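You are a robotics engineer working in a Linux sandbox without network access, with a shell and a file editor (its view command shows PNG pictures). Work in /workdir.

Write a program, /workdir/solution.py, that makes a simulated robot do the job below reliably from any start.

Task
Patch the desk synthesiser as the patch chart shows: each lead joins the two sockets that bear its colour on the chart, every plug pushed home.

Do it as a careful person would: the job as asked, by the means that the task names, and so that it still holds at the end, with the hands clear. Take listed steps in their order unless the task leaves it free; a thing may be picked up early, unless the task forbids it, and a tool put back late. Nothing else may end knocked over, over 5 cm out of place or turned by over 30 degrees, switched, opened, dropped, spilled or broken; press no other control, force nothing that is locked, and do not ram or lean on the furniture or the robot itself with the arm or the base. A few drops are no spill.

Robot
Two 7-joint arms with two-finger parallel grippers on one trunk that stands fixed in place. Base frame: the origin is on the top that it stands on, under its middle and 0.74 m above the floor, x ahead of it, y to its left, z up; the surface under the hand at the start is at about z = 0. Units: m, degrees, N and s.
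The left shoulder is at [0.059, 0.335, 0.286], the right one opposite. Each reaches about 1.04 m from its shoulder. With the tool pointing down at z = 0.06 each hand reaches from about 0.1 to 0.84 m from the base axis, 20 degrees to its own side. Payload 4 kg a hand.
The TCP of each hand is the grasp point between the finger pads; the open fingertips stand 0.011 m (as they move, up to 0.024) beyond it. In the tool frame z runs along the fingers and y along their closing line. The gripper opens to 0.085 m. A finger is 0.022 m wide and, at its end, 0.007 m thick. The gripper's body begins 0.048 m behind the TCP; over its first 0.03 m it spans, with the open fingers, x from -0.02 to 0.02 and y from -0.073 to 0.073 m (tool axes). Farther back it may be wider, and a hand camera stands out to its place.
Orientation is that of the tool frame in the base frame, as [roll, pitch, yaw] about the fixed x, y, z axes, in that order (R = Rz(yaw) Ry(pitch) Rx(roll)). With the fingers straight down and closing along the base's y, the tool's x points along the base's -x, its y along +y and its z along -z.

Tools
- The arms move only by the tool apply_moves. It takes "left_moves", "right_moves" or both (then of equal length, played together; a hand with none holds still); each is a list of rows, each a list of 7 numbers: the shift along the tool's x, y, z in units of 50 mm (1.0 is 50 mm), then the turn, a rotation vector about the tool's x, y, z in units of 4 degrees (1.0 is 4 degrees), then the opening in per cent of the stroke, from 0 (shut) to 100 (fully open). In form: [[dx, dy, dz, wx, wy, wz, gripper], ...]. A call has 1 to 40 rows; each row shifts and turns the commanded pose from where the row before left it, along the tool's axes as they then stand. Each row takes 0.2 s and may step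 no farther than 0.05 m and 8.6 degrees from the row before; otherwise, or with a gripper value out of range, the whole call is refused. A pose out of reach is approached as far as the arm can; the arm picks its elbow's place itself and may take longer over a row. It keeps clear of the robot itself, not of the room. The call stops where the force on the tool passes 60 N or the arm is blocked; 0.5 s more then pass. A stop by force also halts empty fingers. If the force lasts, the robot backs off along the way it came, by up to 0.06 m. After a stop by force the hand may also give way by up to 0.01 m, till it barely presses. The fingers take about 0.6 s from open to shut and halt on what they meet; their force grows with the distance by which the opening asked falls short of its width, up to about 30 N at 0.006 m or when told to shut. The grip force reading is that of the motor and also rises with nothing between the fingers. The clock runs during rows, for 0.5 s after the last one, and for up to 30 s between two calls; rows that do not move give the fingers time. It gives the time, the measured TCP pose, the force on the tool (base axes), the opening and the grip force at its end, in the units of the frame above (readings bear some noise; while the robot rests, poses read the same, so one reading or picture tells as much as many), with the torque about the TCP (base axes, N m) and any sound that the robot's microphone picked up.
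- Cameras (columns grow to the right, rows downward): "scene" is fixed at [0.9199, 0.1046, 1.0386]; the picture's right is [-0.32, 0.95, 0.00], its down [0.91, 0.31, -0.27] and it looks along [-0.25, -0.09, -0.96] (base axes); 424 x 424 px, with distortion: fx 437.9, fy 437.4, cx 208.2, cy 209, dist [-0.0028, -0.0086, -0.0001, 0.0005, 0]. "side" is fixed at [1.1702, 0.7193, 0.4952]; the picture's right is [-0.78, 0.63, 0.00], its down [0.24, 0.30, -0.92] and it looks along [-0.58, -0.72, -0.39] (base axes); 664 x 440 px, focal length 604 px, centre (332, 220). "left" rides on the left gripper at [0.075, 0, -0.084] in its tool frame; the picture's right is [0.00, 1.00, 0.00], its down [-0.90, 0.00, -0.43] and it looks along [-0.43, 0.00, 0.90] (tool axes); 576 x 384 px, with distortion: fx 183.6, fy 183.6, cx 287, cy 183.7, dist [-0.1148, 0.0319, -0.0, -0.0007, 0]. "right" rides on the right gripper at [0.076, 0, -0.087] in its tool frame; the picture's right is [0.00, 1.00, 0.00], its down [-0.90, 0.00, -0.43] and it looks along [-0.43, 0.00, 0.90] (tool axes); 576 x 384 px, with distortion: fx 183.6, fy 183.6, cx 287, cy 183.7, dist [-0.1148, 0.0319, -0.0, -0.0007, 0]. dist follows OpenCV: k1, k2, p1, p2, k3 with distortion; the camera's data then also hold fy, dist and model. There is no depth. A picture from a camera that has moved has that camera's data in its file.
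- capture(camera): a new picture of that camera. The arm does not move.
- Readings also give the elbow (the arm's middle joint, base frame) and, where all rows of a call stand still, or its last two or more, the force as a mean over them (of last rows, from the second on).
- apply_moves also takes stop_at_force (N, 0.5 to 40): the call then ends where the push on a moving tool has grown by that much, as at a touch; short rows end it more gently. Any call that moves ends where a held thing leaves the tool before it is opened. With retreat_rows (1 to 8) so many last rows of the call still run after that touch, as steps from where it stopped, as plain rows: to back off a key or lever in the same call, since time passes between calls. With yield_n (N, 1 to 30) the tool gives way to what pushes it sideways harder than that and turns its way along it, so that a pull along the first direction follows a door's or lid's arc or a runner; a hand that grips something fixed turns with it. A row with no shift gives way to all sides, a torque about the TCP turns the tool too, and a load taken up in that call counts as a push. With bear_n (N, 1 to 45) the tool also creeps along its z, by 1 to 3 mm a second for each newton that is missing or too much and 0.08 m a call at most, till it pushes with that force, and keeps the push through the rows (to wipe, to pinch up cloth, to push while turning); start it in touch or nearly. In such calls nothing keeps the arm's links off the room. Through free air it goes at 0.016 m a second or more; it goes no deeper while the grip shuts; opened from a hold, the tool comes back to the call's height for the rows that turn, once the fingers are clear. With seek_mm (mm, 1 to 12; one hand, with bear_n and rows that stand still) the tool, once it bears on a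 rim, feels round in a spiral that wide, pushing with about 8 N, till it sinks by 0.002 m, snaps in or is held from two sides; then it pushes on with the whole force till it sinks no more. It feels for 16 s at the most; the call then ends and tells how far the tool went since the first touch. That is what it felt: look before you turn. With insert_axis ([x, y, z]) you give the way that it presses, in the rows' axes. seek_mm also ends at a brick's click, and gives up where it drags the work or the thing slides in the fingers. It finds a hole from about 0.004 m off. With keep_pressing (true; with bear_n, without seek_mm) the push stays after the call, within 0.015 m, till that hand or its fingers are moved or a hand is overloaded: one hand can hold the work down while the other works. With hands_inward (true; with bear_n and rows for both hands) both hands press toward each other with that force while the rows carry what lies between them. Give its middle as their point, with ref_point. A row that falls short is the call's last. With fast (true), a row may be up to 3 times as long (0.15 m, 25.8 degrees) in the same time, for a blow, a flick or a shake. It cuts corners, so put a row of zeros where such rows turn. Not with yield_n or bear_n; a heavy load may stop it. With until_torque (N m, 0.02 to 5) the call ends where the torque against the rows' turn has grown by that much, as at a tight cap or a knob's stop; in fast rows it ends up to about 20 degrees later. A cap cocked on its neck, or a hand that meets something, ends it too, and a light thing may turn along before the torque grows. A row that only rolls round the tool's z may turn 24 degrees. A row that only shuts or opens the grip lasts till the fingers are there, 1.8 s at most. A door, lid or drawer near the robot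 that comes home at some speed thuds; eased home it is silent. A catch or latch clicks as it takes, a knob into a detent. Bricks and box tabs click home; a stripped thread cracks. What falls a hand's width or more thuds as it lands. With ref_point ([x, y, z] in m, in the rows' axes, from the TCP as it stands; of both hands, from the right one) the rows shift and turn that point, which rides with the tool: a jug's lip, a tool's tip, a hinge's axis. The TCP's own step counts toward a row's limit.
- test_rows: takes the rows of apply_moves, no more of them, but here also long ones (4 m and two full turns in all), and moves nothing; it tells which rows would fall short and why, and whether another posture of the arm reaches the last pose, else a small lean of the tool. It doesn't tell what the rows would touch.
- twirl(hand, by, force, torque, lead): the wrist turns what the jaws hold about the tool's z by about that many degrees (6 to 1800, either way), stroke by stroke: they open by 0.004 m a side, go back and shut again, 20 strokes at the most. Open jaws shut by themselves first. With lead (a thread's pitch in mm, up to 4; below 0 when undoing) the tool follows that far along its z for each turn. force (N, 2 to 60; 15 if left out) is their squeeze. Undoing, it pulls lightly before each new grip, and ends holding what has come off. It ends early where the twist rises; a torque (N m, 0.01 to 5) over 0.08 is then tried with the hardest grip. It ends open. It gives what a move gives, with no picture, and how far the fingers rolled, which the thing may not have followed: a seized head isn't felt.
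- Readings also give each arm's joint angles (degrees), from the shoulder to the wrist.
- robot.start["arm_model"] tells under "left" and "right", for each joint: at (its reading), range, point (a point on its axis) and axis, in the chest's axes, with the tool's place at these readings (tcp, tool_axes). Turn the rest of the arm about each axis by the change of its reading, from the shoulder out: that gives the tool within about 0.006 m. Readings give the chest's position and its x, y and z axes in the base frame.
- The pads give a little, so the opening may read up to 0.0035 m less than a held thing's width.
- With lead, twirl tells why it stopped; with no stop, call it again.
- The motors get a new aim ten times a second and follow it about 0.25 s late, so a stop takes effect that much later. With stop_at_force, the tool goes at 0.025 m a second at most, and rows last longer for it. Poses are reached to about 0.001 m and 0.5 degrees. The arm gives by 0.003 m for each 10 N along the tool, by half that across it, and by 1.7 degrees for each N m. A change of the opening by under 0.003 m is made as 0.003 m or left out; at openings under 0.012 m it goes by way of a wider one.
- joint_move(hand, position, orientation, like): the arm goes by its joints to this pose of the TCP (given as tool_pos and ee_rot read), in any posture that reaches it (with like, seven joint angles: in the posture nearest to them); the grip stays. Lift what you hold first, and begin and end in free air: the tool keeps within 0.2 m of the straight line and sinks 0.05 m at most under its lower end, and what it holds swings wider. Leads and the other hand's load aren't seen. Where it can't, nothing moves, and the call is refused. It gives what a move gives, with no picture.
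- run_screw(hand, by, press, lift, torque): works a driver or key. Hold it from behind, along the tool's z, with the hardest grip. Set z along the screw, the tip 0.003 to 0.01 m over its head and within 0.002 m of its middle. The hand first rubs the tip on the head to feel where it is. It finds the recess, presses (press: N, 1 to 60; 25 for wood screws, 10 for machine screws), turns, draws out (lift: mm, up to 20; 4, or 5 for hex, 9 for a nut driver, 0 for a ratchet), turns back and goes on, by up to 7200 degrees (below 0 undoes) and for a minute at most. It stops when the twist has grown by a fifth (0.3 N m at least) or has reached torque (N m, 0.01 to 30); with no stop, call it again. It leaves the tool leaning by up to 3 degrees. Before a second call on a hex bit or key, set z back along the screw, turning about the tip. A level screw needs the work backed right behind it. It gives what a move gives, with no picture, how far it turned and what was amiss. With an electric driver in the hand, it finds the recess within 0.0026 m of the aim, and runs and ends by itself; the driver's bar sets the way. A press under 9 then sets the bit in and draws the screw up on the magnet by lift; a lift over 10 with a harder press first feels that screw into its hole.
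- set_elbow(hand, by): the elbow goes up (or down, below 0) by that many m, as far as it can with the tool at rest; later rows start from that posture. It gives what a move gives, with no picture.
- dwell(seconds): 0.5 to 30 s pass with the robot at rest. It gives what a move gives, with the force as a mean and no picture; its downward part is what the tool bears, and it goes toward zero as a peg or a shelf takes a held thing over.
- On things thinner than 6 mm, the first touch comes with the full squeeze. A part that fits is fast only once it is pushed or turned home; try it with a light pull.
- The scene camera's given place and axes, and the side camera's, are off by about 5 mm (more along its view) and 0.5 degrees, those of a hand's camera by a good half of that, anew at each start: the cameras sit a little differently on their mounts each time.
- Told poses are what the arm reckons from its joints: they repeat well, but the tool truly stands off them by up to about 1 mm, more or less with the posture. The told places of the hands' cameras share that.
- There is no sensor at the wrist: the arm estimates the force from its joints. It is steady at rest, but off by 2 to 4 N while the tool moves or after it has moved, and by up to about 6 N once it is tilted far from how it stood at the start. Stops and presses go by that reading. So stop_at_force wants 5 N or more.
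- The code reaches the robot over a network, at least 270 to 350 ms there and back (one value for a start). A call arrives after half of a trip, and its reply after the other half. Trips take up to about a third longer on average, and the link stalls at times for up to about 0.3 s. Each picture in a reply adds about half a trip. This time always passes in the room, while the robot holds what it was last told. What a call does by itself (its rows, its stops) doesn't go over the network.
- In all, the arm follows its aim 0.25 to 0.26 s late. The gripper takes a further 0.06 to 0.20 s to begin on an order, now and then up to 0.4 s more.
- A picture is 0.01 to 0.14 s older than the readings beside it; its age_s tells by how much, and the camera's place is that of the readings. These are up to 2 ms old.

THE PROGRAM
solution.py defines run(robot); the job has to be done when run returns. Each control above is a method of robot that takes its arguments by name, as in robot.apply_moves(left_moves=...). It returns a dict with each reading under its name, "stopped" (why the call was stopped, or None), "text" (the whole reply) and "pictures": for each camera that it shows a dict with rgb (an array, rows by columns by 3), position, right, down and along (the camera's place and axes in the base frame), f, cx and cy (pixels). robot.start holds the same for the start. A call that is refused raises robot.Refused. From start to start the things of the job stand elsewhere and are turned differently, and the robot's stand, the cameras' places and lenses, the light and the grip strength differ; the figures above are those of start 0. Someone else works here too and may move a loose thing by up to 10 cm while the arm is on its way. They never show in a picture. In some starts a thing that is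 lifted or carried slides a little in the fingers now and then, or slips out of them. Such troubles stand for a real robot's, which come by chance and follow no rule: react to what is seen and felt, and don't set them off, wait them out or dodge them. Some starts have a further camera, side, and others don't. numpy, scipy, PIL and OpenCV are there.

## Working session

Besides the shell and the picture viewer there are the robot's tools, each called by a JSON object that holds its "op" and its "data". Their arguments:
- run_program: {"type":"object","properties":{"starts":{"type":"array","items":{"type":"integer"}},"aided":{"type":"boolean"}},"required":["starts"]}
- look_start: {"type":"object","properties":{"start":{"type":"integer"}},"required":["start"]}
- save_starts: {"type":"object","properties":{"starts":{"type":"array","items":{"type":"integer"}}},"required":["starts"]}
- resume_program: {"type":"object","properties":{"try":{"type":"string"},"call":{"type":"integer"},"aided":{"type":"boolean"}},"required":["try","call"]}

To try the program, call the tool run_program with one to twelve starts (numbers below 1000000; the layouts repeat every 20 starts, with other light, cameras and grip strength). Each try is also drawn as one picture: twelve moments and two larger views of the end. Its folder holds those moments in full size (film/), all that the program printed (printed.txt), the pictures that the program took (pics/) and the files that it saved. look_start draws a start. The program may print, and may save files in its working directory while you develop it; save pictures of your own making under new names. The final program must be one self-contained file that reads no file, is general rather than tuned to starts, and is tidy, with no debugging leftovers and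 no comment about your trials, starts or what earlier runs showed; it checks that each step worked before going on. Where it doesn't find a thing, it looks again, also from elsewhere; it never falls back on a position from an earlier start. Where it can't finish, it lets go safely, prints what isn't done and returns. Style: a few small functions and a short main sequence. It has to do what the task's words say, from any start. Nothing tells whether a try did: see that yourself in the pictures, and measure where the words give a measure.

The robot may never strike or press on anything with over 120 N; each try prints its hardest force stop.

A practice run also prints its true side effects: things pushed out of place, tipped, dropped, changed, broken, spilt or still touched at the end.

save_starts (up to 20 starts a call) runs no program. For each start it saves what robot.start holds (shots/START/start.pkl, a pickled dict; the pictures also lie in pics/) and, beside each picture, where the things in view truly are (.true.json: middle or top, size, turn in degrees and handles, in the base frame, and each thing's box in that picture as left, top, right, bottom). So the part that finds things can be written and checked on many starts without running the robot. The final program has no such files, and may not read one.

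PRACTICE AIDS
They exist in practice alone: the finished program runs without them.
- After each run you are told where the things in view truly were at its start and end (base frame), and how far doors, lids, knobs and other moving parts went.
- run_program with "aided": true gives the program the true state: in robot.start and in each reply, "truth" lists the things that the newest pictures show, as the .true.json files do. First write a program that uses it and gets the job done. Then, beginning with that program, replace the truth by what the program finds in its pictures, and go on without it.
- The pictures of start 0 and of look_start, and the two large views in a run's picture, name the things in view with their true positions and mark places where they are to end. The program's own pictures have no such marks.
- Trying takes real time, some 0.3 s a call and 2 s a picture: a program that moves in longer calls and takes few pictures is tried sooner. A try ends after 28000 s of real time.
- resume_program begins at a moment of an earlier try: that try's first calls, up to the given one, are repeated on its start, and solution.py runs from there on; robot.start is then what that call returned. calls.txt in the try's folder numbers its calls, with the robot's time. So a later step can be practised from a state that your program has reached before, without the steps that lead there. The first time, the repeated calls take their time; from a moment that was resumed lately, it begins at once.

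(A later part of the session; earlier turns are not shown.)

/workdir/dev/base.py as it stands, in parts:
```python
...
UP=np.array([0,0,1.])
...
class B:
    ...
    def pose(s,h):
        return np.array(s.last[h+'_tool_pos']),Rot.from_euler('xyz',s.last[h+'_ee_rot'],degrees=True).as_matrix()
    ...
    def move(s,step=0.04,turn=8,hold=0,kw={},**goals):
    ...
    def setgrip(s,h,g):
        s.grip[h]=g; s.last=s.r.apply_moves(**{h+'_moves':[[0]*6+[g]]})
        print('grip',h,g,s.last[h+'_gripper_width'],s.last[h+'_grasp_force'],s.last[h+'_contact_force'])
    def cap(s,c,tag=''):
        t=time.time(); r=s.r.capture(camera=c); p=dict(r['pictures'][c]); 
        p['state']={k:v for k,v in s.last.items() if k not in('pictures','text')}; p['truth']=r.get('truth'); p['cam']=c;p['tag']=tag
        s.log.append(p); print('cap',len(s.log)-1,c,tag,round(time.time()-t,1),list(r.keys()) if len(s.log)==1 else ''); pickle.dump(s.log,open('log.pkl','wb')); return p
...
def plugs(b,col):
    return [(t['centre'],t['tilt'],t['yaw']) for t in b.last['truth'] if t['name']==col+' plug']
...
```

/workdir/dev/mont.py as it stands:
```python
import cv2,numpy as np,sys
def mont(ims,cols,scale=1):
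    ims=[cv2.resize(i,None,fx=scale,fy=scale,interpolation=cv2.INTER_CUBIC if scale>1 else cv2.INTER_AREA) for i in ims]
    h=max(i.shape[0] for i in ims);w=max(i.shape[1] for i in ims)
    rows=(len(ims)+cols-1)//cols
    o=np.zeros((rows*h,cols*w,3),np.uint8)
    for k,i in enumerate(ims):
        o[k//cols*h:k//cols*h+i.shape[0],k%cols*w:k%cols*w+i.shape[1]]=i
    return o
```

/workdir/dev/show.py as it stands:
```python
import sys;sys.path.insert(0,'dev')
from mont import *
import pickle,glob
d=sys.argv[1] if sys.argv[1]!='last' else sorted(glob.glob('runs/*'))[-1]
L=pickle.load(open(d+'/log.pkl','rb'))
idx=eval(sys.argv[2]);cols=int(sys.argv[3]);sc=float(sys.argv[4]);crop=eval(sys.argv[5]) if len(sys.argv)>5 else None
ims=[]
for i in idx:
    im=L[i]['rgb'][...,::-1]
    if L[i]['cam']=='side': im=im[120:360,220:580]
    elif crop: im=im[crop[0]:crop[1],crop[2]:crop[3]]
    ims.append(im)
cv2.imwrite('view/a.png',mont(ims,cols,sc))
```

```bash
cd /workdir; d=$(ls -d runs/* | tail -1); grep -v ^cap $d/printed.txt | cut -c1-190 | head -42; python3 dev/show.py last "range(1,10)" 3 1.4 "(20,260,108,468)"
```

```text
move left 12 err [-0.9  0.2  0.4] 0.1 F [-0.2, 0.1, -0.5] w 0.0852 q [-28.9, 22.4, -39.0, 81.2, 13.9, 81.2, 169.9] None clock 3.1 real 1.9 []
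move right 12 err [-0.3  0.8 -0.7] 0.14 F [0.6, 1.4, 0.9] w 0.0852 q [-7.1, 36.6, -37.7, 83.7, 23.1, 67.7, 56.0] None clock 3.1 real 1.9 []
move right 7 err [ 0.6 -0.9  0.7] 0.35 F [0.7, 2.5, 2.4] w 0.0252 q [-41.3, 77.7, -60.5, 88.8, 9.6, 47.3, 97.9] None clock 5.5 real 1.4 []
move right 4 err [ 0.2  0.5 -0.6] 0.28 F [-2.0, 1.4, 2.0] w 0.0252 q [-40.6, 81.1, -59.0, 87.7, 10.7, 46.3, 99.4] None clock 7.5 real 1.4 []
grip right 0 0.0096 29.7 [-1.9, 1.3, 1.9]
tip in hand [ 0.009556   -0.00015946  0.04419358]
move right 13 err [-0.7  0.9 -0. ] 0.47 F [0.5, 1.4, 1.9] w 0.0096 q [-43.4, 58.0, -71.1, 82.5, -0.5, 64.8, 86.2] None clock 12.8 real 5.4 []
[([0.542, -0.157, 0.255], 90, 0.0), ([0.508, -0.183, 0.022], 28, 43.0)]
move right 16 err [ 0.1  0.4 -0.1] 0.21 F [1.4, 0.7, 2.2] w 0.0096 q [-18.2, 34.3, -66.1, 100.7, 65.9, 42.8, 123.4] None clock 16.9 real 6.9 []
move right 8 err [ 0.8 -0.  -0.6] 0.22 F [1.5, 0.2, 2.6] w 0.0096 q [2.4, 43.0, -49.3, 108.9, 94.1, 38.0, 87.3] None clock 19.3 real 4.1 []
move right 14 err [-0.5 -0.9  0.9] 0.26 F [2.3, 1.7, 3.6] w 0.0096 q [7.9, 48.8, -46.5, 107.8, 102.6, 40.2, 78.0] None clock 23.5 real 7.1 []
move left 14 err [0.3 0.  0.5] 0.26 F [0.6, -0.2, 0.3] w 0.0852 q [-7.0, 30.6, -27.6, 117.5, 54.1, 1.1, 148.0] None clock 23.5 real 7.1 []
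[([0.589, 0.004, 0.086], 0, 21.0), ([0.65, -0.109, 0.022], 32, 74.0)]
0 [-0.2 -0.5  2.2] [1.6, 1.2, 3.8] None [([0.589, 0.004, 0.079], 0, 21.0), ([0.65, -0.109, 0.022], 32, 71.0)] []
1 [-0.2 -0.6  1.4] [1.1, 1.5, 1.5] None [([0.589, 0.004, 0.078], 0, 21.0), ([0.65, -0.109, 0.022], 32, 71.0)] []
2 [-0.2 -0.7  0.3] [1.4, 0.4, 2.4] None [([0.589, 0.004, 0.077], 0, 21.0), ([0.65, -0.109, 0.022], 32, 70.0)] []
3 [-0.2 -0.6 -0.6] [1.3, 0.4, 4.4] None [([0.589, 0.004, 0.076], 0, 21.0), ([0.65, -0.109, 0.022], 32, 70.0)] []
4 [-0.2 -0.6 -0.4] [1.4, 0.5, 4.4] None [([0.589, 0.004, 0.076], 0, 21.0), ([0.65, -0.109, 0.022], 32, 70.0)] []
5 [-0.1 -1.  -2. ] [0.6, -0.2, 3.9] None [([0.589, 0.004, 0.075], 0, 21.0), ([0.65, -0.109, 0.022], 32, 69.0)] []
6 [ 0.  -0.9 -2.8] [0.6, -0.5, 5.4] None [([0.589, 0.004, 0.074], 0, 21.0), ([0.65, -0.109, 0.022], 32, 69.0)] []
7 [-0.2 -0.9 -3.3] [0.9, -0.5, 6.5] None [([0.589, 0.004, 0.074], 0, 21.0), ([0.65, -0.109, 0.022], 32, 69.0)] []
8 [-0.1 -0.9 -4.2] [0.8, -1.4, 7.9] None [([0.589, 0.004, 0.073], 0, 21.0), ([0.65, -0.109, 0.022], 32, 69.0)] []
9 [-0.3 -0.9 -4.6] [0.9, -1.5, 8.4] None [([0.589, 0.004, 0.072], 0, 21.0), ([0.65, -0.109, 0.022], 32, 69.0)] []
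10 [-0.3 -0.9 -6.6] [1.7, -0.5, 5.5] None [([0.589, 0.004, 0.07], 0, 21.0), ([0.65, -0.109, 0.022], 32, 69.0)] []
11 [-0.1 -1.1 -7.3] [1.4, 0.1, 6.1] None [([0.589, 0.004, 0.07], 0, 21.0), ([0.65, -0.109, 0.022], 32, 68.0)] []
12 [-0.1 -1.1 -7.5] [1.0, -0.2, 6.8] None [([0.589, 0.004, 0.07], 0, 21.0), ([0.65, -0.109, 0.022], 32, 68.0)] []
13 [-0.1 -1.  -7.8] [0.7, -0.6, 8.2] None [([0.589, 0.004, 0.069], 0, 21.0), ([0.65, -0.109, 0.022], 32, 68.0)] []
14 [-0.1 -0.9 -7.9] [0.4, -0.8, 8.7] None [([0.589, 0.004, 0.069], 0, 21.0), ([0.65, -0.109, 0.022], 32, 68.0)] []
15 [-0.1 -0.9 -8.3] [0.4, -0.7, 10.0] None [([0.589, 0.004, 0.069], 0, 21.0), ([0.65, -0.109, 0.022], 32, 68.0)] []
16 [-0.1 -0.9 -8.8] [0.2, -0.1, 11.9] None [([0.589, 0.004, 0.068], 0, 21.0), ([0.65, -0.109, 0.022], 32, 68.0)] []
17 [ 0.  -0.8 -9. ] [0.1, -0.4, 12.2] None [([0.589, 0.004, 0.068], 0, 21.0), ([0.65, -0.109, 0.022], 32, 68.0)] []
18 [ 0.3 -0.6 -9.5] [-0.7, -0.8, 13.2] None [([0.589, 0.004, 0.068], 1, 21.0), ([0.65, -0.109, 0.022], 32, 67.0)] []
19 [ 0.6 -0.4 -9.9] [-1.7, -1.4, 14.0] None [([0.59, 0.004, 0.067], 2, 21.0), ([0.65, -0.109, 0.022], 32, 66.0)] []
20 [ 0.6 -0.4 -9.9] [-1.1, -1.0, 14.2] None [([0.59, 0.004, 0.067], 2, 21.0), ([0.65, -0.109, 0.022], 32, 66.0)] []
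21 [  0.9  -0.2 -10. ] [-1.5, -1.5, 15.5] None [([0.59, 0.004, 0.067], 2, 21.0), ([0.65, -0.109, 0.022], 32, 66.0)] []
clock: 56.6
left_tool_pos: [0.5703, 0.1401, 0.1506]
left_ee_rot: [-179.9, 36.2, 145.2]
left_contact_force: [0.2, -0.5, 0.1]
left_mean force: [0.4, -0.55, 0.01]
left_ft_torque: [0.12, -0.04, 0.19]
left_gripper_width: 0.0852
```

View /workdir/view/a.png

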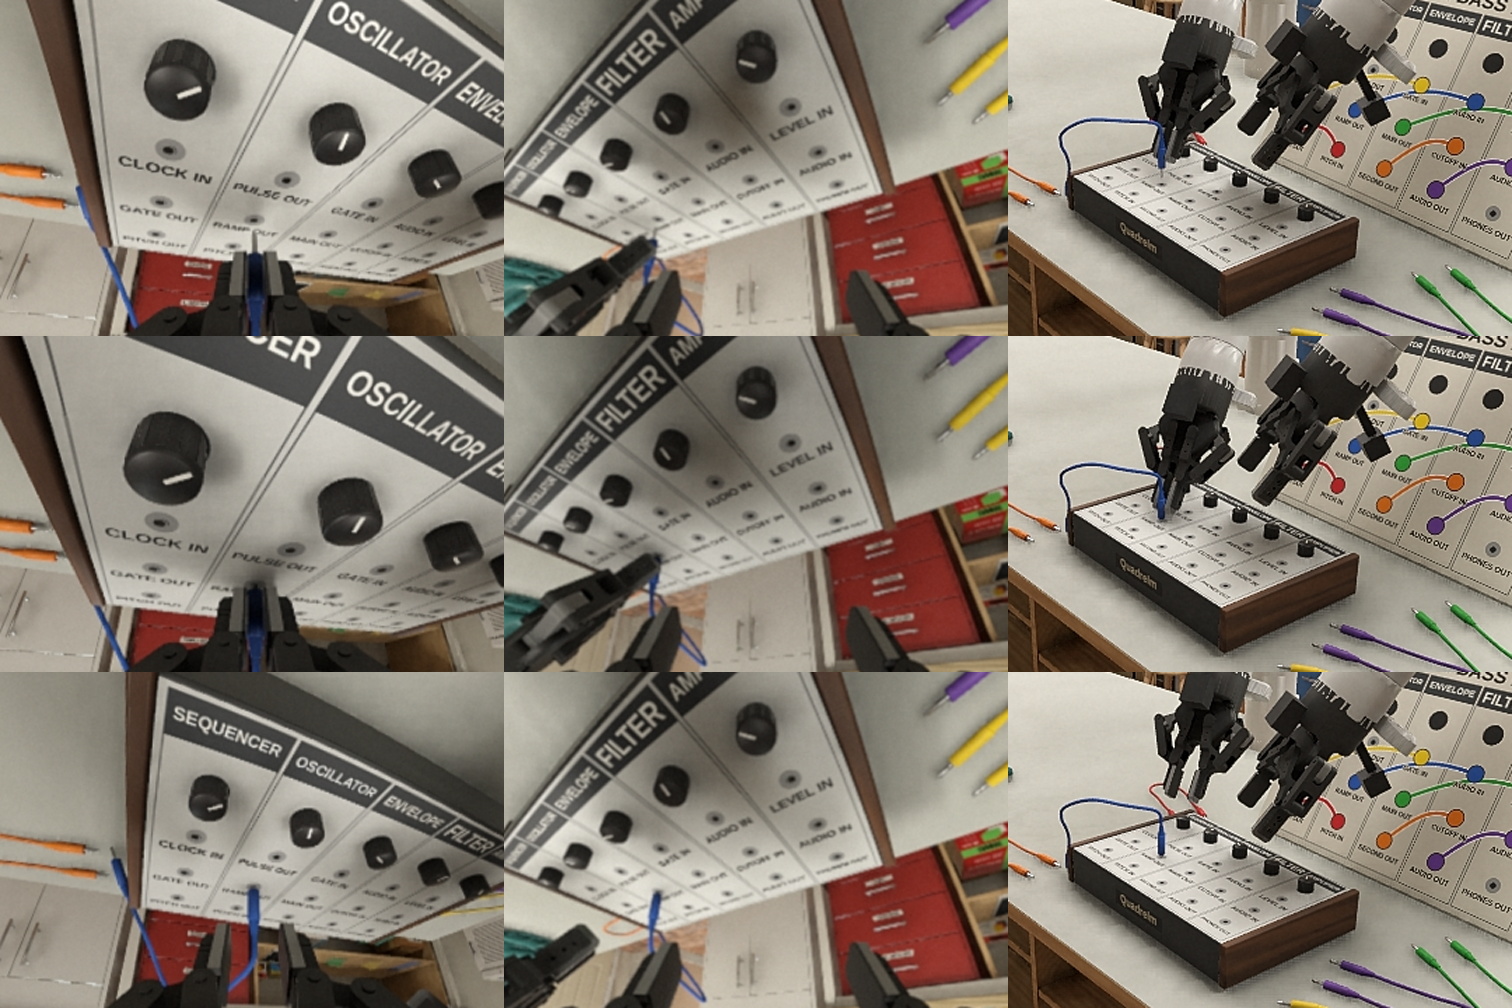

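```bash
cd /workdir; d=$(ls -d runs/* | tail -1); cp $d/log.pkl /tmp/log5.pkl; sed -n '12,16p;34,42p' $d/calls.txt; cat dev/base.py - > solution.py <<'E'
def run(robot):
    b=B(robot)
    s=np.array([0.5893,0.0038,0.0515]);tip=np.array([ 0.009556,-0.00015946,0.04419358])
    p,R=b.pose('right')
    for k in range(10):
        b.last=robot.apply_moves(right_moves=[[*map(float,R.T@(-UP*(0.003))/0.05),0,0,0,0]]+[[0]*7]*4)
        p,Rn=b.pose('right'); print(k,((p+Rn@tip-s)*1000).round(1),b.last['right_contact_force'],b.last['stopped'],plugs(b,'blue')[0],[l for l in b.last['text'].split('\n') if not l.startswith(('left','right','chest','clock'))])
        if abs(b.last['right_contact_force'][2])>35:break
    b.cap('right');b.cap('left');b.cap('side')
    b.setgrip('right',30)
    p,R=b.pose('right');b.move(right=(p-R[:,2]*0.05,R),step=0.02)
    b.cap('right');b.cap('left');b.cap('side');print(plugs(b,'blue'))
E
```

```text
12 24.8 s capture
13 26.4 s apply_moves
14 27.8 s apply_moves
15 29.3 s apply_moves
16 30.7 s apply_moves
34 56.6 s apply_moves
35 57.0 s capture
36 57.4 s capture
37 57.9 s capture
38 59.7 s apply_moves
39 61.4 s apply_moves
40 61.7 s capture
41 62.1 s capture
42 62.6 s capture
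```

{"op": "resume_program", "data": {"try": "005_start0", "call": 34, "aided": true}}

```text
start 0: the program ran to its end; ended at 82 s after 18 calls; force stops 1, the hardest at 60 N; side effects: none; picture: runs/006_start0/film.png
truly, at the start (base frame, m): red patch lead middle [0.371, -0.239, 0.002]; red plug middle [0.427, -0.167, 0.005], turned 165.0 degrees; red plug middle [0.386, -0.149, 0.005], turned 158.0 degrees; yellow patch lead middle [0.6, 0.36, 0.002]; yellow plug middle [0.668, 0.299, 0.005], turned -137.0 degrees; yellow plug middle [0.632, 0.274, 0.005], turned -142.0 degrees; blue patch lead middle [0.531, -0.249, 0.002]; blue plug middle [0.543, -0.158, 0.005], turned 1.0 degrees; blue plug middle [0.499, -0.164, 0.005], turned -170.0 degrees; green patch lead middle [0.473, 0.385, 0.002]; green plug middle [0.462, 0.295, 0.005], turned 162.0 degrees; green plug middle [0.42, 0.311, 0.005], turned -126.0 degrees; orange patch lead middle [0.681, -0.242, 0.002]; orange plug middle [0.694, -0.151, 0.005], turned -171.0 degrees; orange plug middle [0.651, -0.156, 0.005], turned -173.0 degrees; purple patch lead middle [0.537, 0.352, 0.002]
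truly, at the end (base frame, m): red patch lead middle [0.371, -0.239, 0.002]; red plug middle [0.427, -0.167, 0.005], turned 165.0 degrees; red plug middle [0.386, -0.149, 0.005], turned 158.0 degrees; yellow patch lead middle [0.6, 0.36, 0.002]; yellow plug middle [0.668, 0.299, 0.005], turned -137.0 degrees; yellow plug middle [0.632, 0.274, 0.005], turned -142.0 degrees; blue patch lead middle [0.658, -0.031, 0.106]; blue plug middle [0.59, 0.004, 0.063], turned 32.0 degrees; blue plug middle [0.65, -0.109, 0.022], turned 63.0 degrees; green patch lead middle [0.473, 0.385, 0.002]; green plug middle [0.462, 0.295, 0.005], turned 162.0 degrees; green plug middle [0.42, 0.311, 0.005], turned -126.0 degrees; orange patch lead middle [0.681, -0.242, 0.002]; orange plug middle [0.694, -0.151, 0.005], turned -171.0 degrees; orange plug middle [0.651, -0.156, 0.005], turned -173.0 degrees; purple patch lead middle [0.537, 0.352, 0.002]
0 [  1.   -0.5 -14.3] [0.8, -1.4, 15.0] None ([0.59, 0.004, 0.063], 2, 21.0) ['heard: snap']
1 [  1.1  -0.4 -14.3] [-1.3, -2.7, 19.7] None ([0.59, 0.004, 0.063], 2, 22.0) []
2 [  1.3  -0.3 -14.6] [-3.1, -3.6, 23.7] None ([0.59, 0.004, 0.063], 2, 22.0) []
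3 [  1.5  -0.1 -14.7] [-1.6, -4.9, 24.1] None ([0.59, 0.004, 0.063], 2, 23.0) []
4 [  1.1  -0.4 -14.6] [0.8, -2.1, 5.8] stopped in row 5 (right hand): the force on the tool passed its limit at 60 N (the readings are from after the stop); the commanded pose is now the measured one ([0.589, 0.004, 0.063], 0, 26.0) ['stops so far: 1, the hardest at 60 N', 'stopped in row 5 (right hand): the force on the tool passed its limit at 60 N (the readings are from after the stop); the commanded pose is now the measured one']
5 [  1.4  -0.1 -14.6] [-1.4, -3.7, 8.8] None ([0.589, 0.004, 0.063], 0, 27.0) ['stops so far: 1, the hardest at 60 N']
6 [  2.1   0.1 -14.6] [-2.6, -5.0, 12.1] None ([0.59, 0.004, 0.063], 2, 28.0) ['stops so far: 1, the hardest at 60 N']
7 [  2.3   0.1 -14.5] [-14.1, -11.7, 33.1] None ([0.59, 0.004, 0.063], 2, 28.0) ['stops so far: 1, the hardest at 60 N']
8 [  2.7   0.1 -14.4] [-3.6, -3.0, 19.8] None ([0.59, 0.004, 0.063], 2, 30.0) ['stops so far: 1, the hardest at 60 N']
9 [  3.    0.2 -14.6] [-4.3, -4.2, 24.8] None ([0.59, 0.004, 0.063], 2, 32.0) ['stops so far: 1, the hardest at 60 N']
cap 0 right  1.3 ['stopped', 'text', 'taken', 'truth', 'pictures']
cap 1 left  1.4 
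cap 2 side  1.1 
grip right 30 0.0252 0.1 [1.9, -0.4, 3.7]
move right 3 err [  0.2  -0.  -13.7] 1.3 F [1.9, 1.4, 3.4] w 0.0252 q [8.8, 46.7, -46.3, 114.2, 108.5, 42.0, 68.7] None clock 80.2 real 1.1 []
cap 3 right  0.8 
cap 4 left  0.9 
cap 5 side  0.8 
[([0.59, 0.004, 0.063], 1, 32.0), ([0.65, -0.109, 0.022], 31, 63.0)]
```

```bash
cd /workdir; d=$(ls -d runs/* | tail -1); grep -v ^cap $d/printed.txt | cut -c1-190 | head -42; python3 -c "
import sys;sys.path.insert(0,'dev')
from mont import *
import pickle
A=pickle.load(open('/tmp/log5.pkl','rb'));B=pickle.load(open('$d/log.pkl','rb'))
cv2.imwrite('view/a.png',mont([A[7]['rgb'][120:220,240:340,::-1],B[3]['rgb'][120:220,240:340,::-1],B[0]['rgb'][140:240,240:340,::-1],B[1]['rgb'][130:230,160:260,::-1]],4,4))
"
```

```text
0 [  1.   -0.5 -14.3] [0.8, -1.4, 15.0] None ([0.59, 0.004, 0.063], 2, 21.0) ['heard: snap']
1 [  1.1  -0.4 -14.3] [-1.3, -2.7, 19.7] None ([0.59, 0.004, 0.063], 2, 22.0) []
2 [  1.3  -0.3 -14.6] [-3.1, -3.6, 23.7] None ([0.59, 0.004, 0.063], 2, 22.0) []
3 [  1.5  -0.1 -14.7] [-1.6, -4.9, 24.1] None ([0.59, 0.004, 0.063], 2, 23.0) []
4 [  1.1  -0.4 -14.6] [0.8, -2.1, 5.8] stopped in row 5 (right hand): the force on the tool passed its limit at 60 N (the readings are from after the stop); the commanded pose is now the mea
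5 [  1.4  -0.1 -14.6] [-1.4, -3.7, 8.8] None ([0.589, 0.004, 0.063], 0, 27.0) ['stops so far: 1, the hardest at 60 N']
6 [  2.1   0.1 -14.6] [-2.6, -5.0, 12.1] None ([0.59, 0.004, 0.063], 2, 28.0) ['stops so far: 1, the hardest at 60 N']
7 [  2.3   0.1 -14.5] [-14.1, -11.7, 33.1] None ([0.59, 0.004, 0.063], 2, 28.0) ['stops so far: 1, the hardest at 60 N']
8 [  2.7   0.1 -14.4] [-3.6, -3.0, 19.8] None ([0.59, 0.004, 0.063], 2, 30.0) ['stops so far: 1, the hardest at 60 N']
9 [  3.    0.2 -14.6] [-4.3, -4.2, 24.8] None ([0.59, 0.004, 0.063], 2, 32.0) ['stops so far: 1, the hardest at 60 N']
grip right 30 0.0252 0.1 [1.9, -0.4, 3.7]
move right 3 err [  0.2  -0.  -13.7] 1.3 F [1.9, 1.4, 3.4] w 0.0252 q [8.8, 46.7, -46.3, 114.2, 108.5, 42.0, 68.7] None clock 80.2 real 1.1 []
[([0.59, 0.004, 0.063], 1, 32.0), ([0.65, -0.109, 0.022], 31, 63.0)]
```

View /workdir/view/a.png

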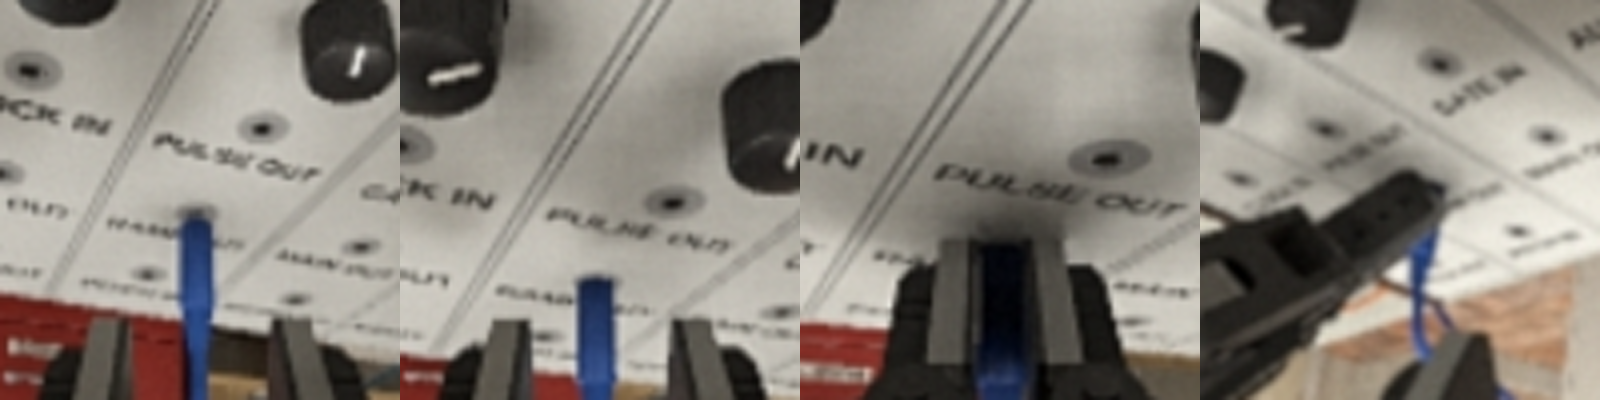

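```bash
cd /workdir; cat dev/base.py - > solution.py <<'E'
def run(robot):
    b=B(robot)
    s=np.array([0.5893,0.0043,0.0515]);tip=np.array([ 0.009556,-0.00015946,0.04419358])
    p,R=b.pose('right')
    def rep(tag):
        p,Rn=b.pose('right'); print(tag,((p+Rn@tip-s)*1000).round(1),b.last['right_contact_force'],plugs(b,'blue')[0],b.last['clock'],[l for l in b.last['text'].split('\n') if not l.startswith(('left','right','chest','clock','stops so'))])
    def rows(v,n): return [[*map(float,R.T@np.array(v)/n/0.05),0,0,0,0]]*n
    def goto(off):
        for k in range(2):
            p,Rn=b.pose('right'); b.last=robot.apply_moves(right_moves=rows(s+off-(p+Rn@tip),2)+[[0]*7]*2)
        rep('at')
    def out():
        b.last=robot.apply_moves(right_moves=rows(UP*0.008,4)+[[0]*7]*2);rep(' up')
        b.last=robot.apply_moves(right_moves=rows(UP*0.008,4)+[[0]*7]*2);rep(' up')
        b.last=robot.apply_moves(right_moves=rows(UP*0.016,4)+[[0]*7]*2);rep(' up')
    for off in ([0,0],[0.001,0],[0,0.0016],[-0.0022,0]):
        goto(np.array([*off,0.003]))
        b.last=robot.apply_moves(right_moves=rows(-UP*0.012,8),stop_at_force=8);rep('touch')
        p,Rn=b.pose('right')
        if (p+Rn@tip-s)[2]<-0.002:
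            b.last=robot.apply_moves(right_moves=rows(-UP*0.03,20),stop_at_force=25);rep('push')
        out()
    for off in ([0,0],[0.002,0],[0,-0.003]):
        goto(np.array([*off,0.002]))
        b.last=robot.apply_moves(right_moves=[[0]*7]*2,bear_n=25,seek_mm=4,insert_axis=[float(x) for x in R.T@-UP]);rep('seek')
        out()
E
```

```text
(no output)
```

{"op": "resume_program", "data": {"try": "005_start0", "call": 12, "aided": true}}

```text
start 0: the program ran to its end; ended at 174 s after 46 calls; force stops 1, the hardest at 60 N; side effects: patch blue a is still touched; picture: runs/007_start0/film.png
truly, at the start (base frame, m): red patch lead middle [0.371, -0.239, 0.002]; red plug middle [0.427, -0.167, 0.005], turned 165.0 degrees; red plug middle [0.386, -0.149, 0.005], turned 158.0 degrees; yellow patch lead middle [0.6, 0.36, 0.002]; yellow plug middle [0.668, 0.299, 0.005], turned -137.0 degrees; yellow plug middle [0.632, 0.274, 0.005], turned -142.0 degrees; blue patch lead middle [0.531, -0.249, 0.002]; blue plug middle [0.543, -0.158, 0.005], turned 1.0 degrees; blue plug middle [0.499, -0.164, 0.005], turned -170.0 degrees; green patch lead middle [0.473, 0.385, 0.002]; green plug middle [0.462, 0.295, 0.005], turned 162.0 degrees; green plug middle [0.42, 0.311, 0.005], turned -126.0 degrees; orange patch lead middle [0.681, -0.242, 0.002]; orange plug middle [0.694, -0.151, 0.005], turned -171.0 degrees; orange plug middle [0.651, -0.156, 0.005], turned -173.0 degrees; purple patch lead middle [0.537, 0.352, 0.002]
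truly, at the end (base frame, m): red patch lead middle [0.371, -0.239, 0.002]; red plug middle [0.427, -0.167, 0.005], turned 165.0 degrees; red plug middle [0.386, -0.149, 0.005], turned 158.0 degrees; yellow patch lead middle [0.6, 0.36, 0.002]; yellow plug middle [0.668, 0.299, 0.005], turned -137.0 degrees; yellow plug middle [0.632, 0.274, 0.005], turned -142.0 degrees; blue patch lead middle [0.674, -0.028, 0.106]; blue plug middle [0.59, 0.002, 0.1], turned 37.0 degrees; blue plug middle [0.644, -0.106, 0.022], turned 65.0 degrees; green patch lead middle [0.473, 0.385, 0.002]; green plug middle [0.462, 0.295, 0.005], turned 162.0 degrees; green plug middle [0.42, 0.311, 0.005], turned -126.0 degrees; orange patch lead middle [0.681, -0.242, 0.002]; orange plug middle [0.694, -0.151, 0.005], turned -171.0 degrees; orange plug middle [0.651, -0.156, 0.005], turned -173.0 degrees; purple patch lead middle [0.537, 0.352, 0.002]
[0.598, 0.011, 0.073], 34, 37.0) 68.2 ["stopped in row 20 (right hand): the force on the tool changed by as much as was asked; the commanded pose now lies on the row's line, as far along as the tool got"]
 up [ 6.5  4.7 -7. ] [2.5, 0.7, 1.2] ([0.597, 0.01, 0.081], 34, 37.0) 70.2 []
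 up [6.2 4.6 1.2] [2.0, 1.8, 1.8] ([0.597, 0.01, 0.089], 34, 37.0) 72.3 []
 up [ 5.8  4.3 16.8] [2.8, 0.5, 3.2] ([0.597, 0.01, 0.105], 34, 37.0) 74.4 []
at [-2.9 -0.4  3.3] [1.1, 2.1, 2.7] ([0.588, 0.005, 0.091], 34, 37.0) 77.7 []
touch [-2.9 -0.  -9.5] [1.5, 0.2, 3.2] ([0.588, 0.006, 0.078], 34, 37.0) 80.1 []
push [ -2.5   1.8 -14.5] [1.3, 0.6, 5.0] ([0.588, 0.007, 0.073], 33, 37.0) 83.9 ['stopped in row 15 (right hand): the force on the tool passed its limit at 60 N (the readings are from after the stop); the commanded pose is now the measured one']
 up [-2.8  2.4 -6.4] [2.1, 0.7, 2.3] ([0.588, 0.008, 0.081], 33, 37.0) 86.0 []
 up [-2.6  2.5  1.1] [2.6, -1.8, 3.1] ([0.588, 0.008, 0.089], 33, 37.0) 88.0 []
 up [-2.8  2.6 16.7] [2.3, -0.7, 1.1] ([0.588, 0.008, 0.105], 33, 37.0) 90.0 []
at [ 0.5 -0.2  2.1] [2.7, 0.1, 2.3] ([0.591, 0.006, 0.09], 33, 37.0) 93.3 []
seek [ -1.    0.3 -14.4] [-1.5, -0.7, 11.5] ([0.589, 0.006, 0.074], 33, 36.0) 111.7 ['the right tool went since the first touch: [-0.0022, -0.0003, 0.0]']
 up [ -1.1  -0.2 -12.6] [2.2, -0.1, 3.3] ([0.589, 0.005, 0.075], 34, 37.0) 113.8 []
 up [-1.7 -0.2 -4.2] [2.3, -0.5, 2.4] ([0.589, 0.005, 0.084], 33, 37.0) 115.8 []
 up [-1.6 -0.4 11.8] [2.4, -0.7, 2.4] ([0.589, 0.005, 0.1], 33, 37.0) 117.8 []
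at [ 2.5 -0.1  1.8] [3.1, -0.4, 3.6] ([0.593, 0.006, 0.09], 34, 37.0) 121.1 []
seek [  1.3   0.8 -14.4] [3.0, 0.0, 7.1] ([0.592, 0.006, 0.074], 33, 37.0) 139.5 ['the right tool went since the first touch: [-0.0013, 0.0001, 0.0001]']
 up [  1.1  -1.  -12.4] [2.4, 0.7, 2.0] ([0.591, 0.005, 0.075], 33, 37.0) 141.6 []
 up [ 0.8 -0.9 -4. ] [2.7, -0.5, 2.7] ([0.591, 0.005, 0.084], 33, 37.0) 143.7 []
 up [ 0.3 -0.8 12. ] [1.1, 0.5, 2.1] ([0.591, 0.005, 0.1], 33, 37.0) 145.7 []
at [-0.1 -2.9  2. ] [2.2, -0.3, 2.5] ([0.59, 0.002, 0.09], 33, 37.0) 148.9 []
seek [  0.9  -2.7 -14.5] [0.8, 1.4, 8.3] ([0.591, 0.003, 0.073], 33, 37.0) 167.4 ['the right tool went since the first touch: [0.0005, -0.0013, 0.0]']
 up [  0.6  -3.4 -11.7] [2.4, 1.0, 2.2] ([0.591, 0.002, 0.076], 33, 37.0) 169.4 []
 up [ 0.3 -3.3 -4.1] [1.1, 0.6, 3.4] ([0.591, 0.002, 0.084], 33, 37.0) 171.5 []
 up [-0.7 -3.9 11.8] [1.5, 1.0, 2.1] ([0.59, 0.002, 0.1], 33, 37.0) 173.5 []
```

```bash
cd /workdir; d=$(ls -d runs/* | tail -1); cut -c1-330 $d/printed.txt | head -22
```

```text
at [ 0.5 -0.   2.9] [1.6, 1.5, 3.1] ([0.59, 0.005, 0.08], 0, 21.0) 28.2 []
touch [ 0.1 -0.9 -7.5] [0.7, -1.7, 7.0] ([0.59, 0.004, 0.069], 1, 21.0) 30.6 []
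push [  2.2  -0.6 -14.7] [3.2, -1.4, 2.3] ([0.59, 0.004, 0.066], 2, 32.0) 35.0 ["stopped in row 17 (right hand): the force on the tool changed by as much as was asked; the commanded pose now lies on the row's line, as far along as the tool got"]
 up [  0.9  -0.9 -14. ] [6.7, 0.8, -6.1] ([0.589, 0.004, 0.067], 1, 32.0) 37.0 []
 up [-0.2  0.4  0.8] [0.8, 1.9, 2.8] ([0.587, 0.005, 0.082], 1, 32.0) 39.0 []
 up [ 0.4  0.6 16.6] [1.6, 0.8, 2.2] ([0.588, 0.005, 0.098], 1, 32.0) 41.0 []
at [ 0.9 -0.2  3. ] [2.8, 0.2, 3.1] ([0.589, 0.004, 0.084], 1, 32.0) 44.3 []
touch [ 1.  -0.9 -7.8] [1.5, -0.3, 5.1] ([0.589, 0.004, 0.073], 1, 32.0) 46.8 []
push [  1.2  -0.8 -14.9] [0.2, 0.4, 3.4] ([0.589, 0.004, 0.066], 1, 33.0) 50.8 ["stopped in row 16 (right hand): the force on the tool changed by as much as was asked; the commanded pose now lies on the row's line, as far along as the tool got"]
 up [  1.1  -1.1 -14. ] [6.5, 0.7, -6.9] ([0.589, 0.004, 0.067], 1, 33.0) 52.8 []
 up [ 0.6 -0.4  0.3] [1.3, -0.3, 2.0] ([0.588, 0.004, 0.081], 1, 33.0) 54.8 []
 up [ 1.  -0.2 16.5] [2.2, -0.4, 1.7] ([0.589, 0.004, 0.097], 1, 33.0) 56.9 []
at [-0.3  1.7  2.9] [2.0, -1.3, 2.4] ([0.587, 0.006, 0.084], 1, 33.0) 60.1 []
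touch [ 0.4  1.7 -3.9] [0.5, 0.3, 3.8] ([0.588, 0.006, 0.077], 1, 33.0) 62.8 ["stopped in row 8 (right hand): the force on the tool changed by as much as was asked; the commanded pose now lies on the row's line, as far along as the tool got"]
push [  6.8   5.  -14.5] [1.2, 0.2, 2.7] ([0.598, 0.011, 0.073], 34, 37.0) 68.2 ["stopped in row 20 (right hand): the force on the tool changed by as much as was asked; the commanded pose now lies on the row's line, as far along as the tool got"]
 up [ 6.5  4.7 -7. ] [2.5, 0.7, 1.2] ([0.597, 0.01, 0.081], 34, 37.0) 70.2 []
 up [6.2 4.6 1.2] [2.0, 1.8, 1.8] ([0.597, 0.01, 0.089], 34, 37.0) 72.3 []
 up [ 5.8  4.3 16.8] [2.8, 0.5, 3.2] ([0.597, 0.01, 0.105], 34, 37.0) 74.4 []
at [-2.9 -0.4  3.3] [1.1, 2.1, 2.7] ([0.588, 0.005, 0.091], 34, 37.0) 77.7 []
touch [-2.9 -0.  -9.5] [1.5, 0.2, 3.2] ([0.588, 0.006, 0.078], 34, 37.0) 80.1 []
push [ -2.5   1.8 -14.5] [1.3, 0.6, 5.0] ([0.588, 0.007, 0.073], 33, 37.0) 83.9 ['stopped in row 15 (right hand): the force on the tool passed its limit at 60 N (the readings are from after the stop); the commanded pose is now the measured one']
 up [-2.8  2.4 -6.4] [2.1, 0.7, 2.3] ([0.588, 0.008, 0.081], 33, 37.0) 86.0 []
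```

```bash
cd /workdir; cat > dev/ins.py <<'E'
def run(robot):
    b=B(robot)
    s=np.array([0.5893,0.0040,0.0515]);tip=np.array([ 0.009556,-0.00015946,0.04419358])
    p,R=b.pose('right'); ax=[float(x) for x in R.T@-UP]; g=[0]
    def rep(tag):
        p,Rn=b.pose('right'); print(tag,((p+Rn@tip-s)*1000).round(1),b.last['right_contact_force'],b.last['right_gripper_width'],plugs(b,'blue')[0],b.last['clock'],[l[:110] for l in b.last['text'].split('\n') if not l.startswith(('left','right','chest','clock','stops so'))])
    def rows(v,n): return [[*map(float,R.T@np.array(v)/n/0.05),0,0,0,g[0]]]*n
    def do(tag,r,**k): b.last=robot.apply_moves(right_moves=r,**k);rep(tag)
    def goto(off):
        for k in range(2):
            p,Rn=b.pose('right'); b.last=robot.apply_moves(right_moves=rows(s+off-(p+Rn@tip),2)+rows([0,0,0],2))
        rep('at')
    def grip(v): g[0]=v; do('grip',rows([0,0,0],1))
    Z=[0,0,0]
E
cat dev/base.py dev/ins.py - > solution.py <<'E'
    goto(np.array([0,0,0.003]))
    do('touch',rows(-UP*0.012,8),stop_at_force=8)
    grip(25)
    goto(np.array([0,0,-0.007+0.016]))
    grip(0); b.cap('right');b.cap('left')
    for k in range(8):
        do('push',rows(-UP*0.004,2)+rows(Z,2))
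        if 'snap' in b.last['text']: break
    b.cap('right');b.cap('left')
    do('up',rows(UP*0.01,2)+rows(Z,2))
    grip(25)
    goto(np.array([0,0,-0.0135]))
    grip(0)
    for k in range(3): do('up',rows(UP*0.007,2)+rows(Z,2))
    goto(np.array([0,0,0.003]))
    do('touch',rows(-UP*0.010,8),stop_at_force=8)
    do('bear',rows(Z,15),bear_n=25,insert_axis=ax)
    do('rest',rows(Z,2))
    for k in range(3): do('up',rows(UP*0.008,2)+rows(Z,2))
    goto(np.array([0.0005,0.002,0.002]))
    do('seek',rows(Z,2),bear_n=22,seek_mm=3,insert_axis=ax)
    do('rest',rows(Z,2))
    for k in range(3): do('up',rows(UP*0.008,2)+rows(Z,2))
E
```

```text
(no output)
```

{"op": "resume_program", "data": {"try": "005_start0", "call": 12, "aided": true}}

```text
start 0: the program ran to its end; ended at 108 s after 42 calls; force stops 0; side effects: none; picture: runs/008_start0/film.png
truly, at the start (base frame, m): red patch lead middle [0.371, -0.239, 0.002]; red plug middle [0.427, -0.167, 0.005], turned 165.0 degrees; red plug middle [0.386, -0.149, 0.005], turned 158.0 degrees; yellow patch lead middle [0.6, 0.36, 0.002]; yellow plug middle [0.668, 0.299, 0.005], turned -137.0 degrees; yellow plug middle [0.632, 0.274, 0.005], turned -142.0 degrees; blue patch lead middle [0.531, -0.249, 0.002]; blue plug middle [0.543, -0.158, 0.005], turned 1.0 degrees; blue plug middle [0.499, -0.164, 0.005], turned -170.0 degrees; green patch lead middle [0.473, 0.385, 0.002]; green plug middle [0.462, 0.295, 0.005], turned 162.0 degrees; green plug middle [0.42, 0.311, 0.005], turned -126.0 degrees; orange patch lead middle [0.681, -0.242, 0.002]; orange plug middle [0.694, -0.151, 0.005], turned -171.0 degrees; orange plug middle [0.651, -0.156, 0.005], turned -173.0 degrees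; purple patch lead middle [0.537, 0.352, 0.002]
truly, at the end (base frame, m): red patch lead middle [0.371, -0.239, 0.002]; red plug middle [0.427, -0.167, 0.005], turned 165.0 degrees; red plug middle [0.386, -0.149, 0.005], turned 158.0 degrees; yellow patch lead middle [0.6, 0.36, 0.002]; yellow plug middle [0.668, 0.299, 0.005], turned -137.0 degrees; yellow plug middle [0.632, 0.274, 0.005], turned -142.0 degrees; blue patch lead middle [0.697, -0.028, 0.062]; blue plug middle [0.617, 0.01, 0.057], turned -59.0 degrees; blue plug middle [0.638, -0.107, 0.027], turned -7.0 degrees; green patch lead middle [0.473, 0.385, 0.002]; green plug middle [0.462, 0.295, 0.005], turned 162.0 degrees; green plug middle [0.42, 0.311, 0.005], turned -126.0 degrees; orange patch lead middle [0.681, -0.242, 0.002]; orange plug middle [0.694, -0.151, 0.005], turned -171.0 degrees; orange plug middle [0.651, -0.156, 0.005], turned -173.0 degrees; purple patch lead middle [0.537, 0.352, 0.002]
push [-0. -0.  5.] [2.3, 0.5, 2.3] 0.0 ([0.617, 0.01, 0.057], 90, -59.0) 39.4 []
push [ 0.4 -0.1  0.5] [2.3, -0.4, 2.4] 0.0 ([0.617, 0.01, 0.057], 90, -59.0) 41.0 []
push [ 0.1 -0.4 -3.3] [3.3, 0.8, 3.4] 0.0 ([0.617, 0.01, 0.057], 90, -59.0) 42.7 []
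push [ 0.2 -0.5 -6.9] [2.5, 0.0, 2.9] 0.0 ([0.617, 0.01, 0.057], 90, -59.0) 44.3 []
push [  0.1  -0.5 -11.4] [1.2, -0.1, 1.9] 0.0 ([0.617, 0.01, 0.057], 90, -59.0) 45.9 []
push [  0.2  -0.5 -15.2] [1.9, 0.7, 2.8] 0.0 ([0.617, 0.01, 0.057], 90, -59.0) 47.6 []
push [  0.4  -0.2 -15.5] [0.0, -1.7, 9.5] 0.0 ([0.617, 0.01, 0.057], 90, -59.0) 49.2 []
push [  0.5  -0.2 -15.4] [-2.1, -3.4, 15.9] 0.0 ([0.617, 0.01, 0.057], 90, -59.0) 50.8 []
cap 2 right  0.8 
cap 3 left  1.0 
up [  0.3  -0.1 -13.5] [1.7, 0.9, 1.6] 0.0 ([0.617, 0.01, 0.057], 90, -59.0) 53.4 []
grip [  0.2  -0.  -13.6] [1.7, 0.9, 1.5] 0.0208 ([0.617, 0.01, 0.057], 90, -59.0) 54.6 []
at [ -0.7  -0.5 -12.4] [0.9, 1.2, 2.4] 0.0208 ([0.617, 0.01, 0.057], 90, -59.0) 57.9 []
grip [ -0.7  -0.5 -12.5] [1.0, 1.2, 2.4] 0.0 ([0.617, 0.01, 0.057], 90, -59.0) 59.1 []
up [-0.  -0.3 -5.9] [1.3, 0.1, 2.3] 0.0 ([0.617, 0.01, 0.057], 90, -59.0) 60.8 []
up [-0.  -0.3  1.2] [1.7, 0.3, 2.2] 0.0 ([0.617, 0.01, 0.057], 90, -59.0) 62.4 []
up [-0.6 -0.1  8.1] [1.1, 1.2, 1.4] 0.0 ([0.617, 0.01, 0.057], 90, -59.0) 64.1 []
at [ 0.2 -0.1  3.1] [1.7, -0.6, 3.5] 0.0 ([0.617, 0.01, 0.057], 90, -59.0) 67.3 []
touch [ 0.7  0.3 -7.6] [1.0, -0.1, 2.8] 0.0 ([0.617, 0.01, 0.057], 90, -59.0) 69.8 []
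bear [  1.    1.  -15.2] [-5.0, -4.4, 25.2] 0.0 ([0.617, 0.01, 0.057], 90, -59.0) 73.6 []
rest [  1.    1.  -15.2] [-4.8, -4.5, 25.0] 0.0 ([0.617, 0.01, 0.057], 90, -59.0) 74.8 []
up [  0.5   1.1 -15.3] [-1.9, -2.4, 13.0] 0.0 ([0.617, 0.01, 0.057], 90, -59.0) 76.5 []
up [  0.8   0.1 -13.4] [1.9, 0.1, 2.6] 0.0 ([0.617, 0.01, 0.057], 90, -59.0) 78.1 []
up [ 0.5  0.5 -4.9] [1.1, -0.1, 2.2] 0.0 ([0.617, 0.01, 0.057], 90, -59.0) 79.7 []
at [0.8 1.7 2.4] [1.5, 0.6, 1.0] 0.0 ([0.617, 0.01, 0.057], 90, -59.0) 83.0 []
seek [ -1.1   8.4 -15.4] [-2.6, -0.7, 9.7] 0.0 ([0.617, 0.01, 0.057], 90, -59.0) 101.4 ['the right tool went since the first touch: [-0.0017, 0.0063, 0.0]']
rest [ -1.1   8.4 -15.4] [-2.7, -0.7, 9.8] 0.0 ([0.617, 0.01, 0.057], 90, -59.0) 102.6 []
up [  0.2   8.1 -12.1] [1.3, 0.0, 3.8] 0.0 ([0.617, 0.01, 0.057], 90, -59.0) 104.4 []
up [ 0.1  7.2 -3.7] [2.6, -1.6, 1.9] 0.0 ([0.617, 0.01, 0.057], 90, -59.0) 106.0 []
up [0.3 7.6 4.7] [-0.1, 0.1, 2.8] 0.0 ([0.617, 0.01, 0.057], 90, -59.0) 107.7 []
```

```bash
cd /workdir; d=$(ls -d runs/* | tail -1); cut -c1-230 $d/printed.txt | head -18
```

```text
at [-0.1 -0.   2.8] [0.8, 1.1, 3.0] 0.0096 ([0.589, 0.005, 0.08], 0, 21.0) 28.2 []
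touch [ 0.7  0.4 -1.2] [1.7, 0.3, 3.0] 0.0096 ([0.59, 0.005, 0.076], 2, 21.0) 30.6 ['stopped in row 8 (right hand): the force on the tool changed by as much as was asked; the commanded pose now l']
grip [ 0.6  0.3 -1. ] [2.1, -0.2, 2.1] 0.0212 ([0.594, 0.003, 0.075], 11, 31.0) 32.0 []
at [0.3 0.4 8.5] [0.9, -0.1, 3.0] 0.0212 ([0.594, 0.003, 0.075], 11, 31.0) 35.3 []
grip [0.3 0.4 8.6] [1.0, -0.2, 3.3] 0.0 ([0.594, 0.006, 0.074], 14, 28.0) 36.7 []
cap 0 right  1.0 ['stopped', 'text', 'taken', 'truth', 'pictures']
cap 1 left  0.9 
push [-0. -0.  5.] [2.3, 0.5, 2.3] 0.0 ([0.617, 0.01, 0.057], 90, -59.0) 39.4 []
push [ 0.4 -0.1  0.5] [2.3, -0.4, 2.4] 0.0 ([0.617, 0.01, 0.057], 90, -59.0) 41.0 []
push [ 0.1 -0.4 -3.3] [3.3, 0.8, 3.4] 0.0 ([0.617, 0.01, 0.057], 90, -59.0) 42.7 []
push [ 0.2 -0.5 -6.9] [2.5, 0.0, 2.9] 0.0 ([0.617, 0.01, 0.057], 90, -59.0) 44.3 []
push [  0.1  -0.5 -11.4] [1.2, -0.1, 1.9] 0.0 ([0.617, 0.01, 0.057], 90, -59.0) 45.9 []
push [  0.2  -0.5 -15.2] [1.9, 0.7, 2.8] 0.0 ([0.617, 0.01, 0.057], 90, -59.0) 47.6 []
push [  0.4  -0.2 -15.5] [0.0, -1.7, 9.5] 0.0 ([0.617, 0.01, 0.057], 90, -59.0) 49.2 []
push [  0.5  -0.2 -15.4] [-2.1, -3.4, 15.9] 0.0 ([0.617, 0.01, 0.057], 90, -59.0) 50.8 []
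cap 2 right  0.8 
cap 3 left  1.0 
up [  0.3  -0.1 -13.5] [1.7, 0.9, 1.6] 0.0 ([0.617, 0.01, 0.057], 90, -59.0) 53.4 []
```

```bash
cd /workdir; cat dev/base.py dev/ins.py - > solution.py <<'E'
    s[1]=0.0033
    for off in ([0,0.0018],[-0.0018,0],[0.0018,-0.0005]):
        goto(np.array([*off,0.002]))
        do('seek',rows(Z,2),bear_n=10,seek_mm=3,insert_axis=ax)
        do('up',rows(UP*0.02,4)+rows(Z,2))
        if plugs(b,'blue')[0][1]>8: return
    goto(np.array([0,0,0.002]))
    do('seek',rows(Z,2),bear_n=10,seek_mm=3,insert_axis=ax)
    do('up',rows(UP*0.004,2)+rows(Z,2))
    grip(25)
    goto(np.array([0,0,-0.007+0.016]))
    grip(0); b.cap('right');b.cap('left')
    for k in range(8):
        do('push',rows(-UP*0.004,2)+rows(Z,2))
        if 'snap' in b.last['text']: break
E
```

```text
(no output)
```

{"op": "resume_program", "data": {"try": "005_start0", "call": 12, "aided": true}}

```text
start 0: the program ran to its end; ended at 59 s after 8 calls; force stops 0; side effects: patch blue a is still touched; picture: runs/009_start0/film.png
truly, at the start (base frame, m): red patch lead middle [0.371, -0.239, 0.002]; red plug middle [0.427, -0.167, 0.005], turned 165.0 degrees; red plug middle [0.386, -0.149, 0.005], turned 158.0 degrees; yellow patch lead middle [0.6, 0.36, 0.002]; yellow plug middle [0.668, 0.299, 0.005], turned -137.0 degrees; yellow plug middle [0.632, 0.274, 0.005], turned -142.0 degrees; blue patch lead middle [0.531, -0.249, 0.002]; blue plug middle [0.543, -0.158, 0.005], turned 1.0 degrees; blue plug middle [0.499, -0.164, 0.005], turned -170.0 degrees; green patch lead middle [0.473, 0.385, 0.002]; green plug middle [0.462, 0.295, 0.005], turned 162.0 degrees; green plug middle [0.42, 0.311, 0.005], turned -126.0 degrees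; orange patch lead middle [0.681, -0.242, 0.002]; orange plug middle [0.694, -0.151, 0.005], turned -171.0 degrees; orange plug middle [0.651, -0.156, 0.005], turned -173.0 degrees; purple patch lead middle [0.537, 0.352, 0.002]
truly, at the end (base frame, m): red patch lead middle [0.371, -0.239, 0.002]; red plug middle [0.427, -0.167, 0.005], turned 165.0 degrees; red plug middle [0.386, -0.149, 0.005], turned 158.0 degrees; yellow patch lead middle [0.6, 0.36, 0.002]; yellow plug middle [0.668, 0.299, 0.005], turned -137.0 degrees; yellow plug middle [0.632, 0.274, 0.005], turned -142.0 degrees; blue patch lead middle [0.666, -0.029, 0.108]; blue plug middle [0.585, 0.003, 0.089], turned 36.0 degrees; blue plug middle [0.648, -0.108, 0.022], turned 61.0 degrees; green patch lead middle [0.473, 0.385, 0.002]; green plug middle [0.462, 0.295, 0.005], turned 162.0 degrees; green plug middle [0.42, 0.311, 0.005], turned -126.0 degrees; orange patch lead middle [0.681, -0.242, 0.002]; orange plug middle [0.694, -0.151, 0.005], turned -171.0 degrees; orange plug middle [0.651, -0.156, 0.005], turned -173.0 degrees; purple patch lead middle [0.537, 0.352, 0.002]
at [0.1 2.1 1.9] [-0.1, 1.1, 2.3] 0.0096 ([0.59, 0.006, 0.079], 0, 21.0) 28.2 []
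seek [ 1.7  0.5 -9.3] [1.4, 0.4, 2.6] 0.0096 ([0.59, 0.004, 0.068], 2, 23.0) 34.2 ['the right tool went since the first touch: [-0.0002, -0.0024, -0.0097]', 'stopped in row 2 (right hand): it sank and bears again, or is held from two sides; the commanded pose is now t']
up [ 1.1 -0.  10.1] [1.6, -0.4, 1.5] 0.0096 ([0.59, 0.004, 0.088], 1, 23.0) 36.2 []
at [-2.4  0.1  2.5] [2.6, 1.7, 2.2] 0.0096 ([0.586, 0.004, 0.08], 1, 23.0) 39.5 []
seek [-0.5  0.7 -4.5] [2.8, -0.7, 8.6] 0.0092 ([0.587, 0.004, 0.075], 21, 35.0) 56.9 ['the right tool went since the first touch: [0.001, 0.0008, -0.004]']
up [-2.8 -0.2  9.5] [2.3, 0.7, 1.8] 0.0092 ([0.585, 0.003, 0.089], 22, 36.0) 58.9 []
```

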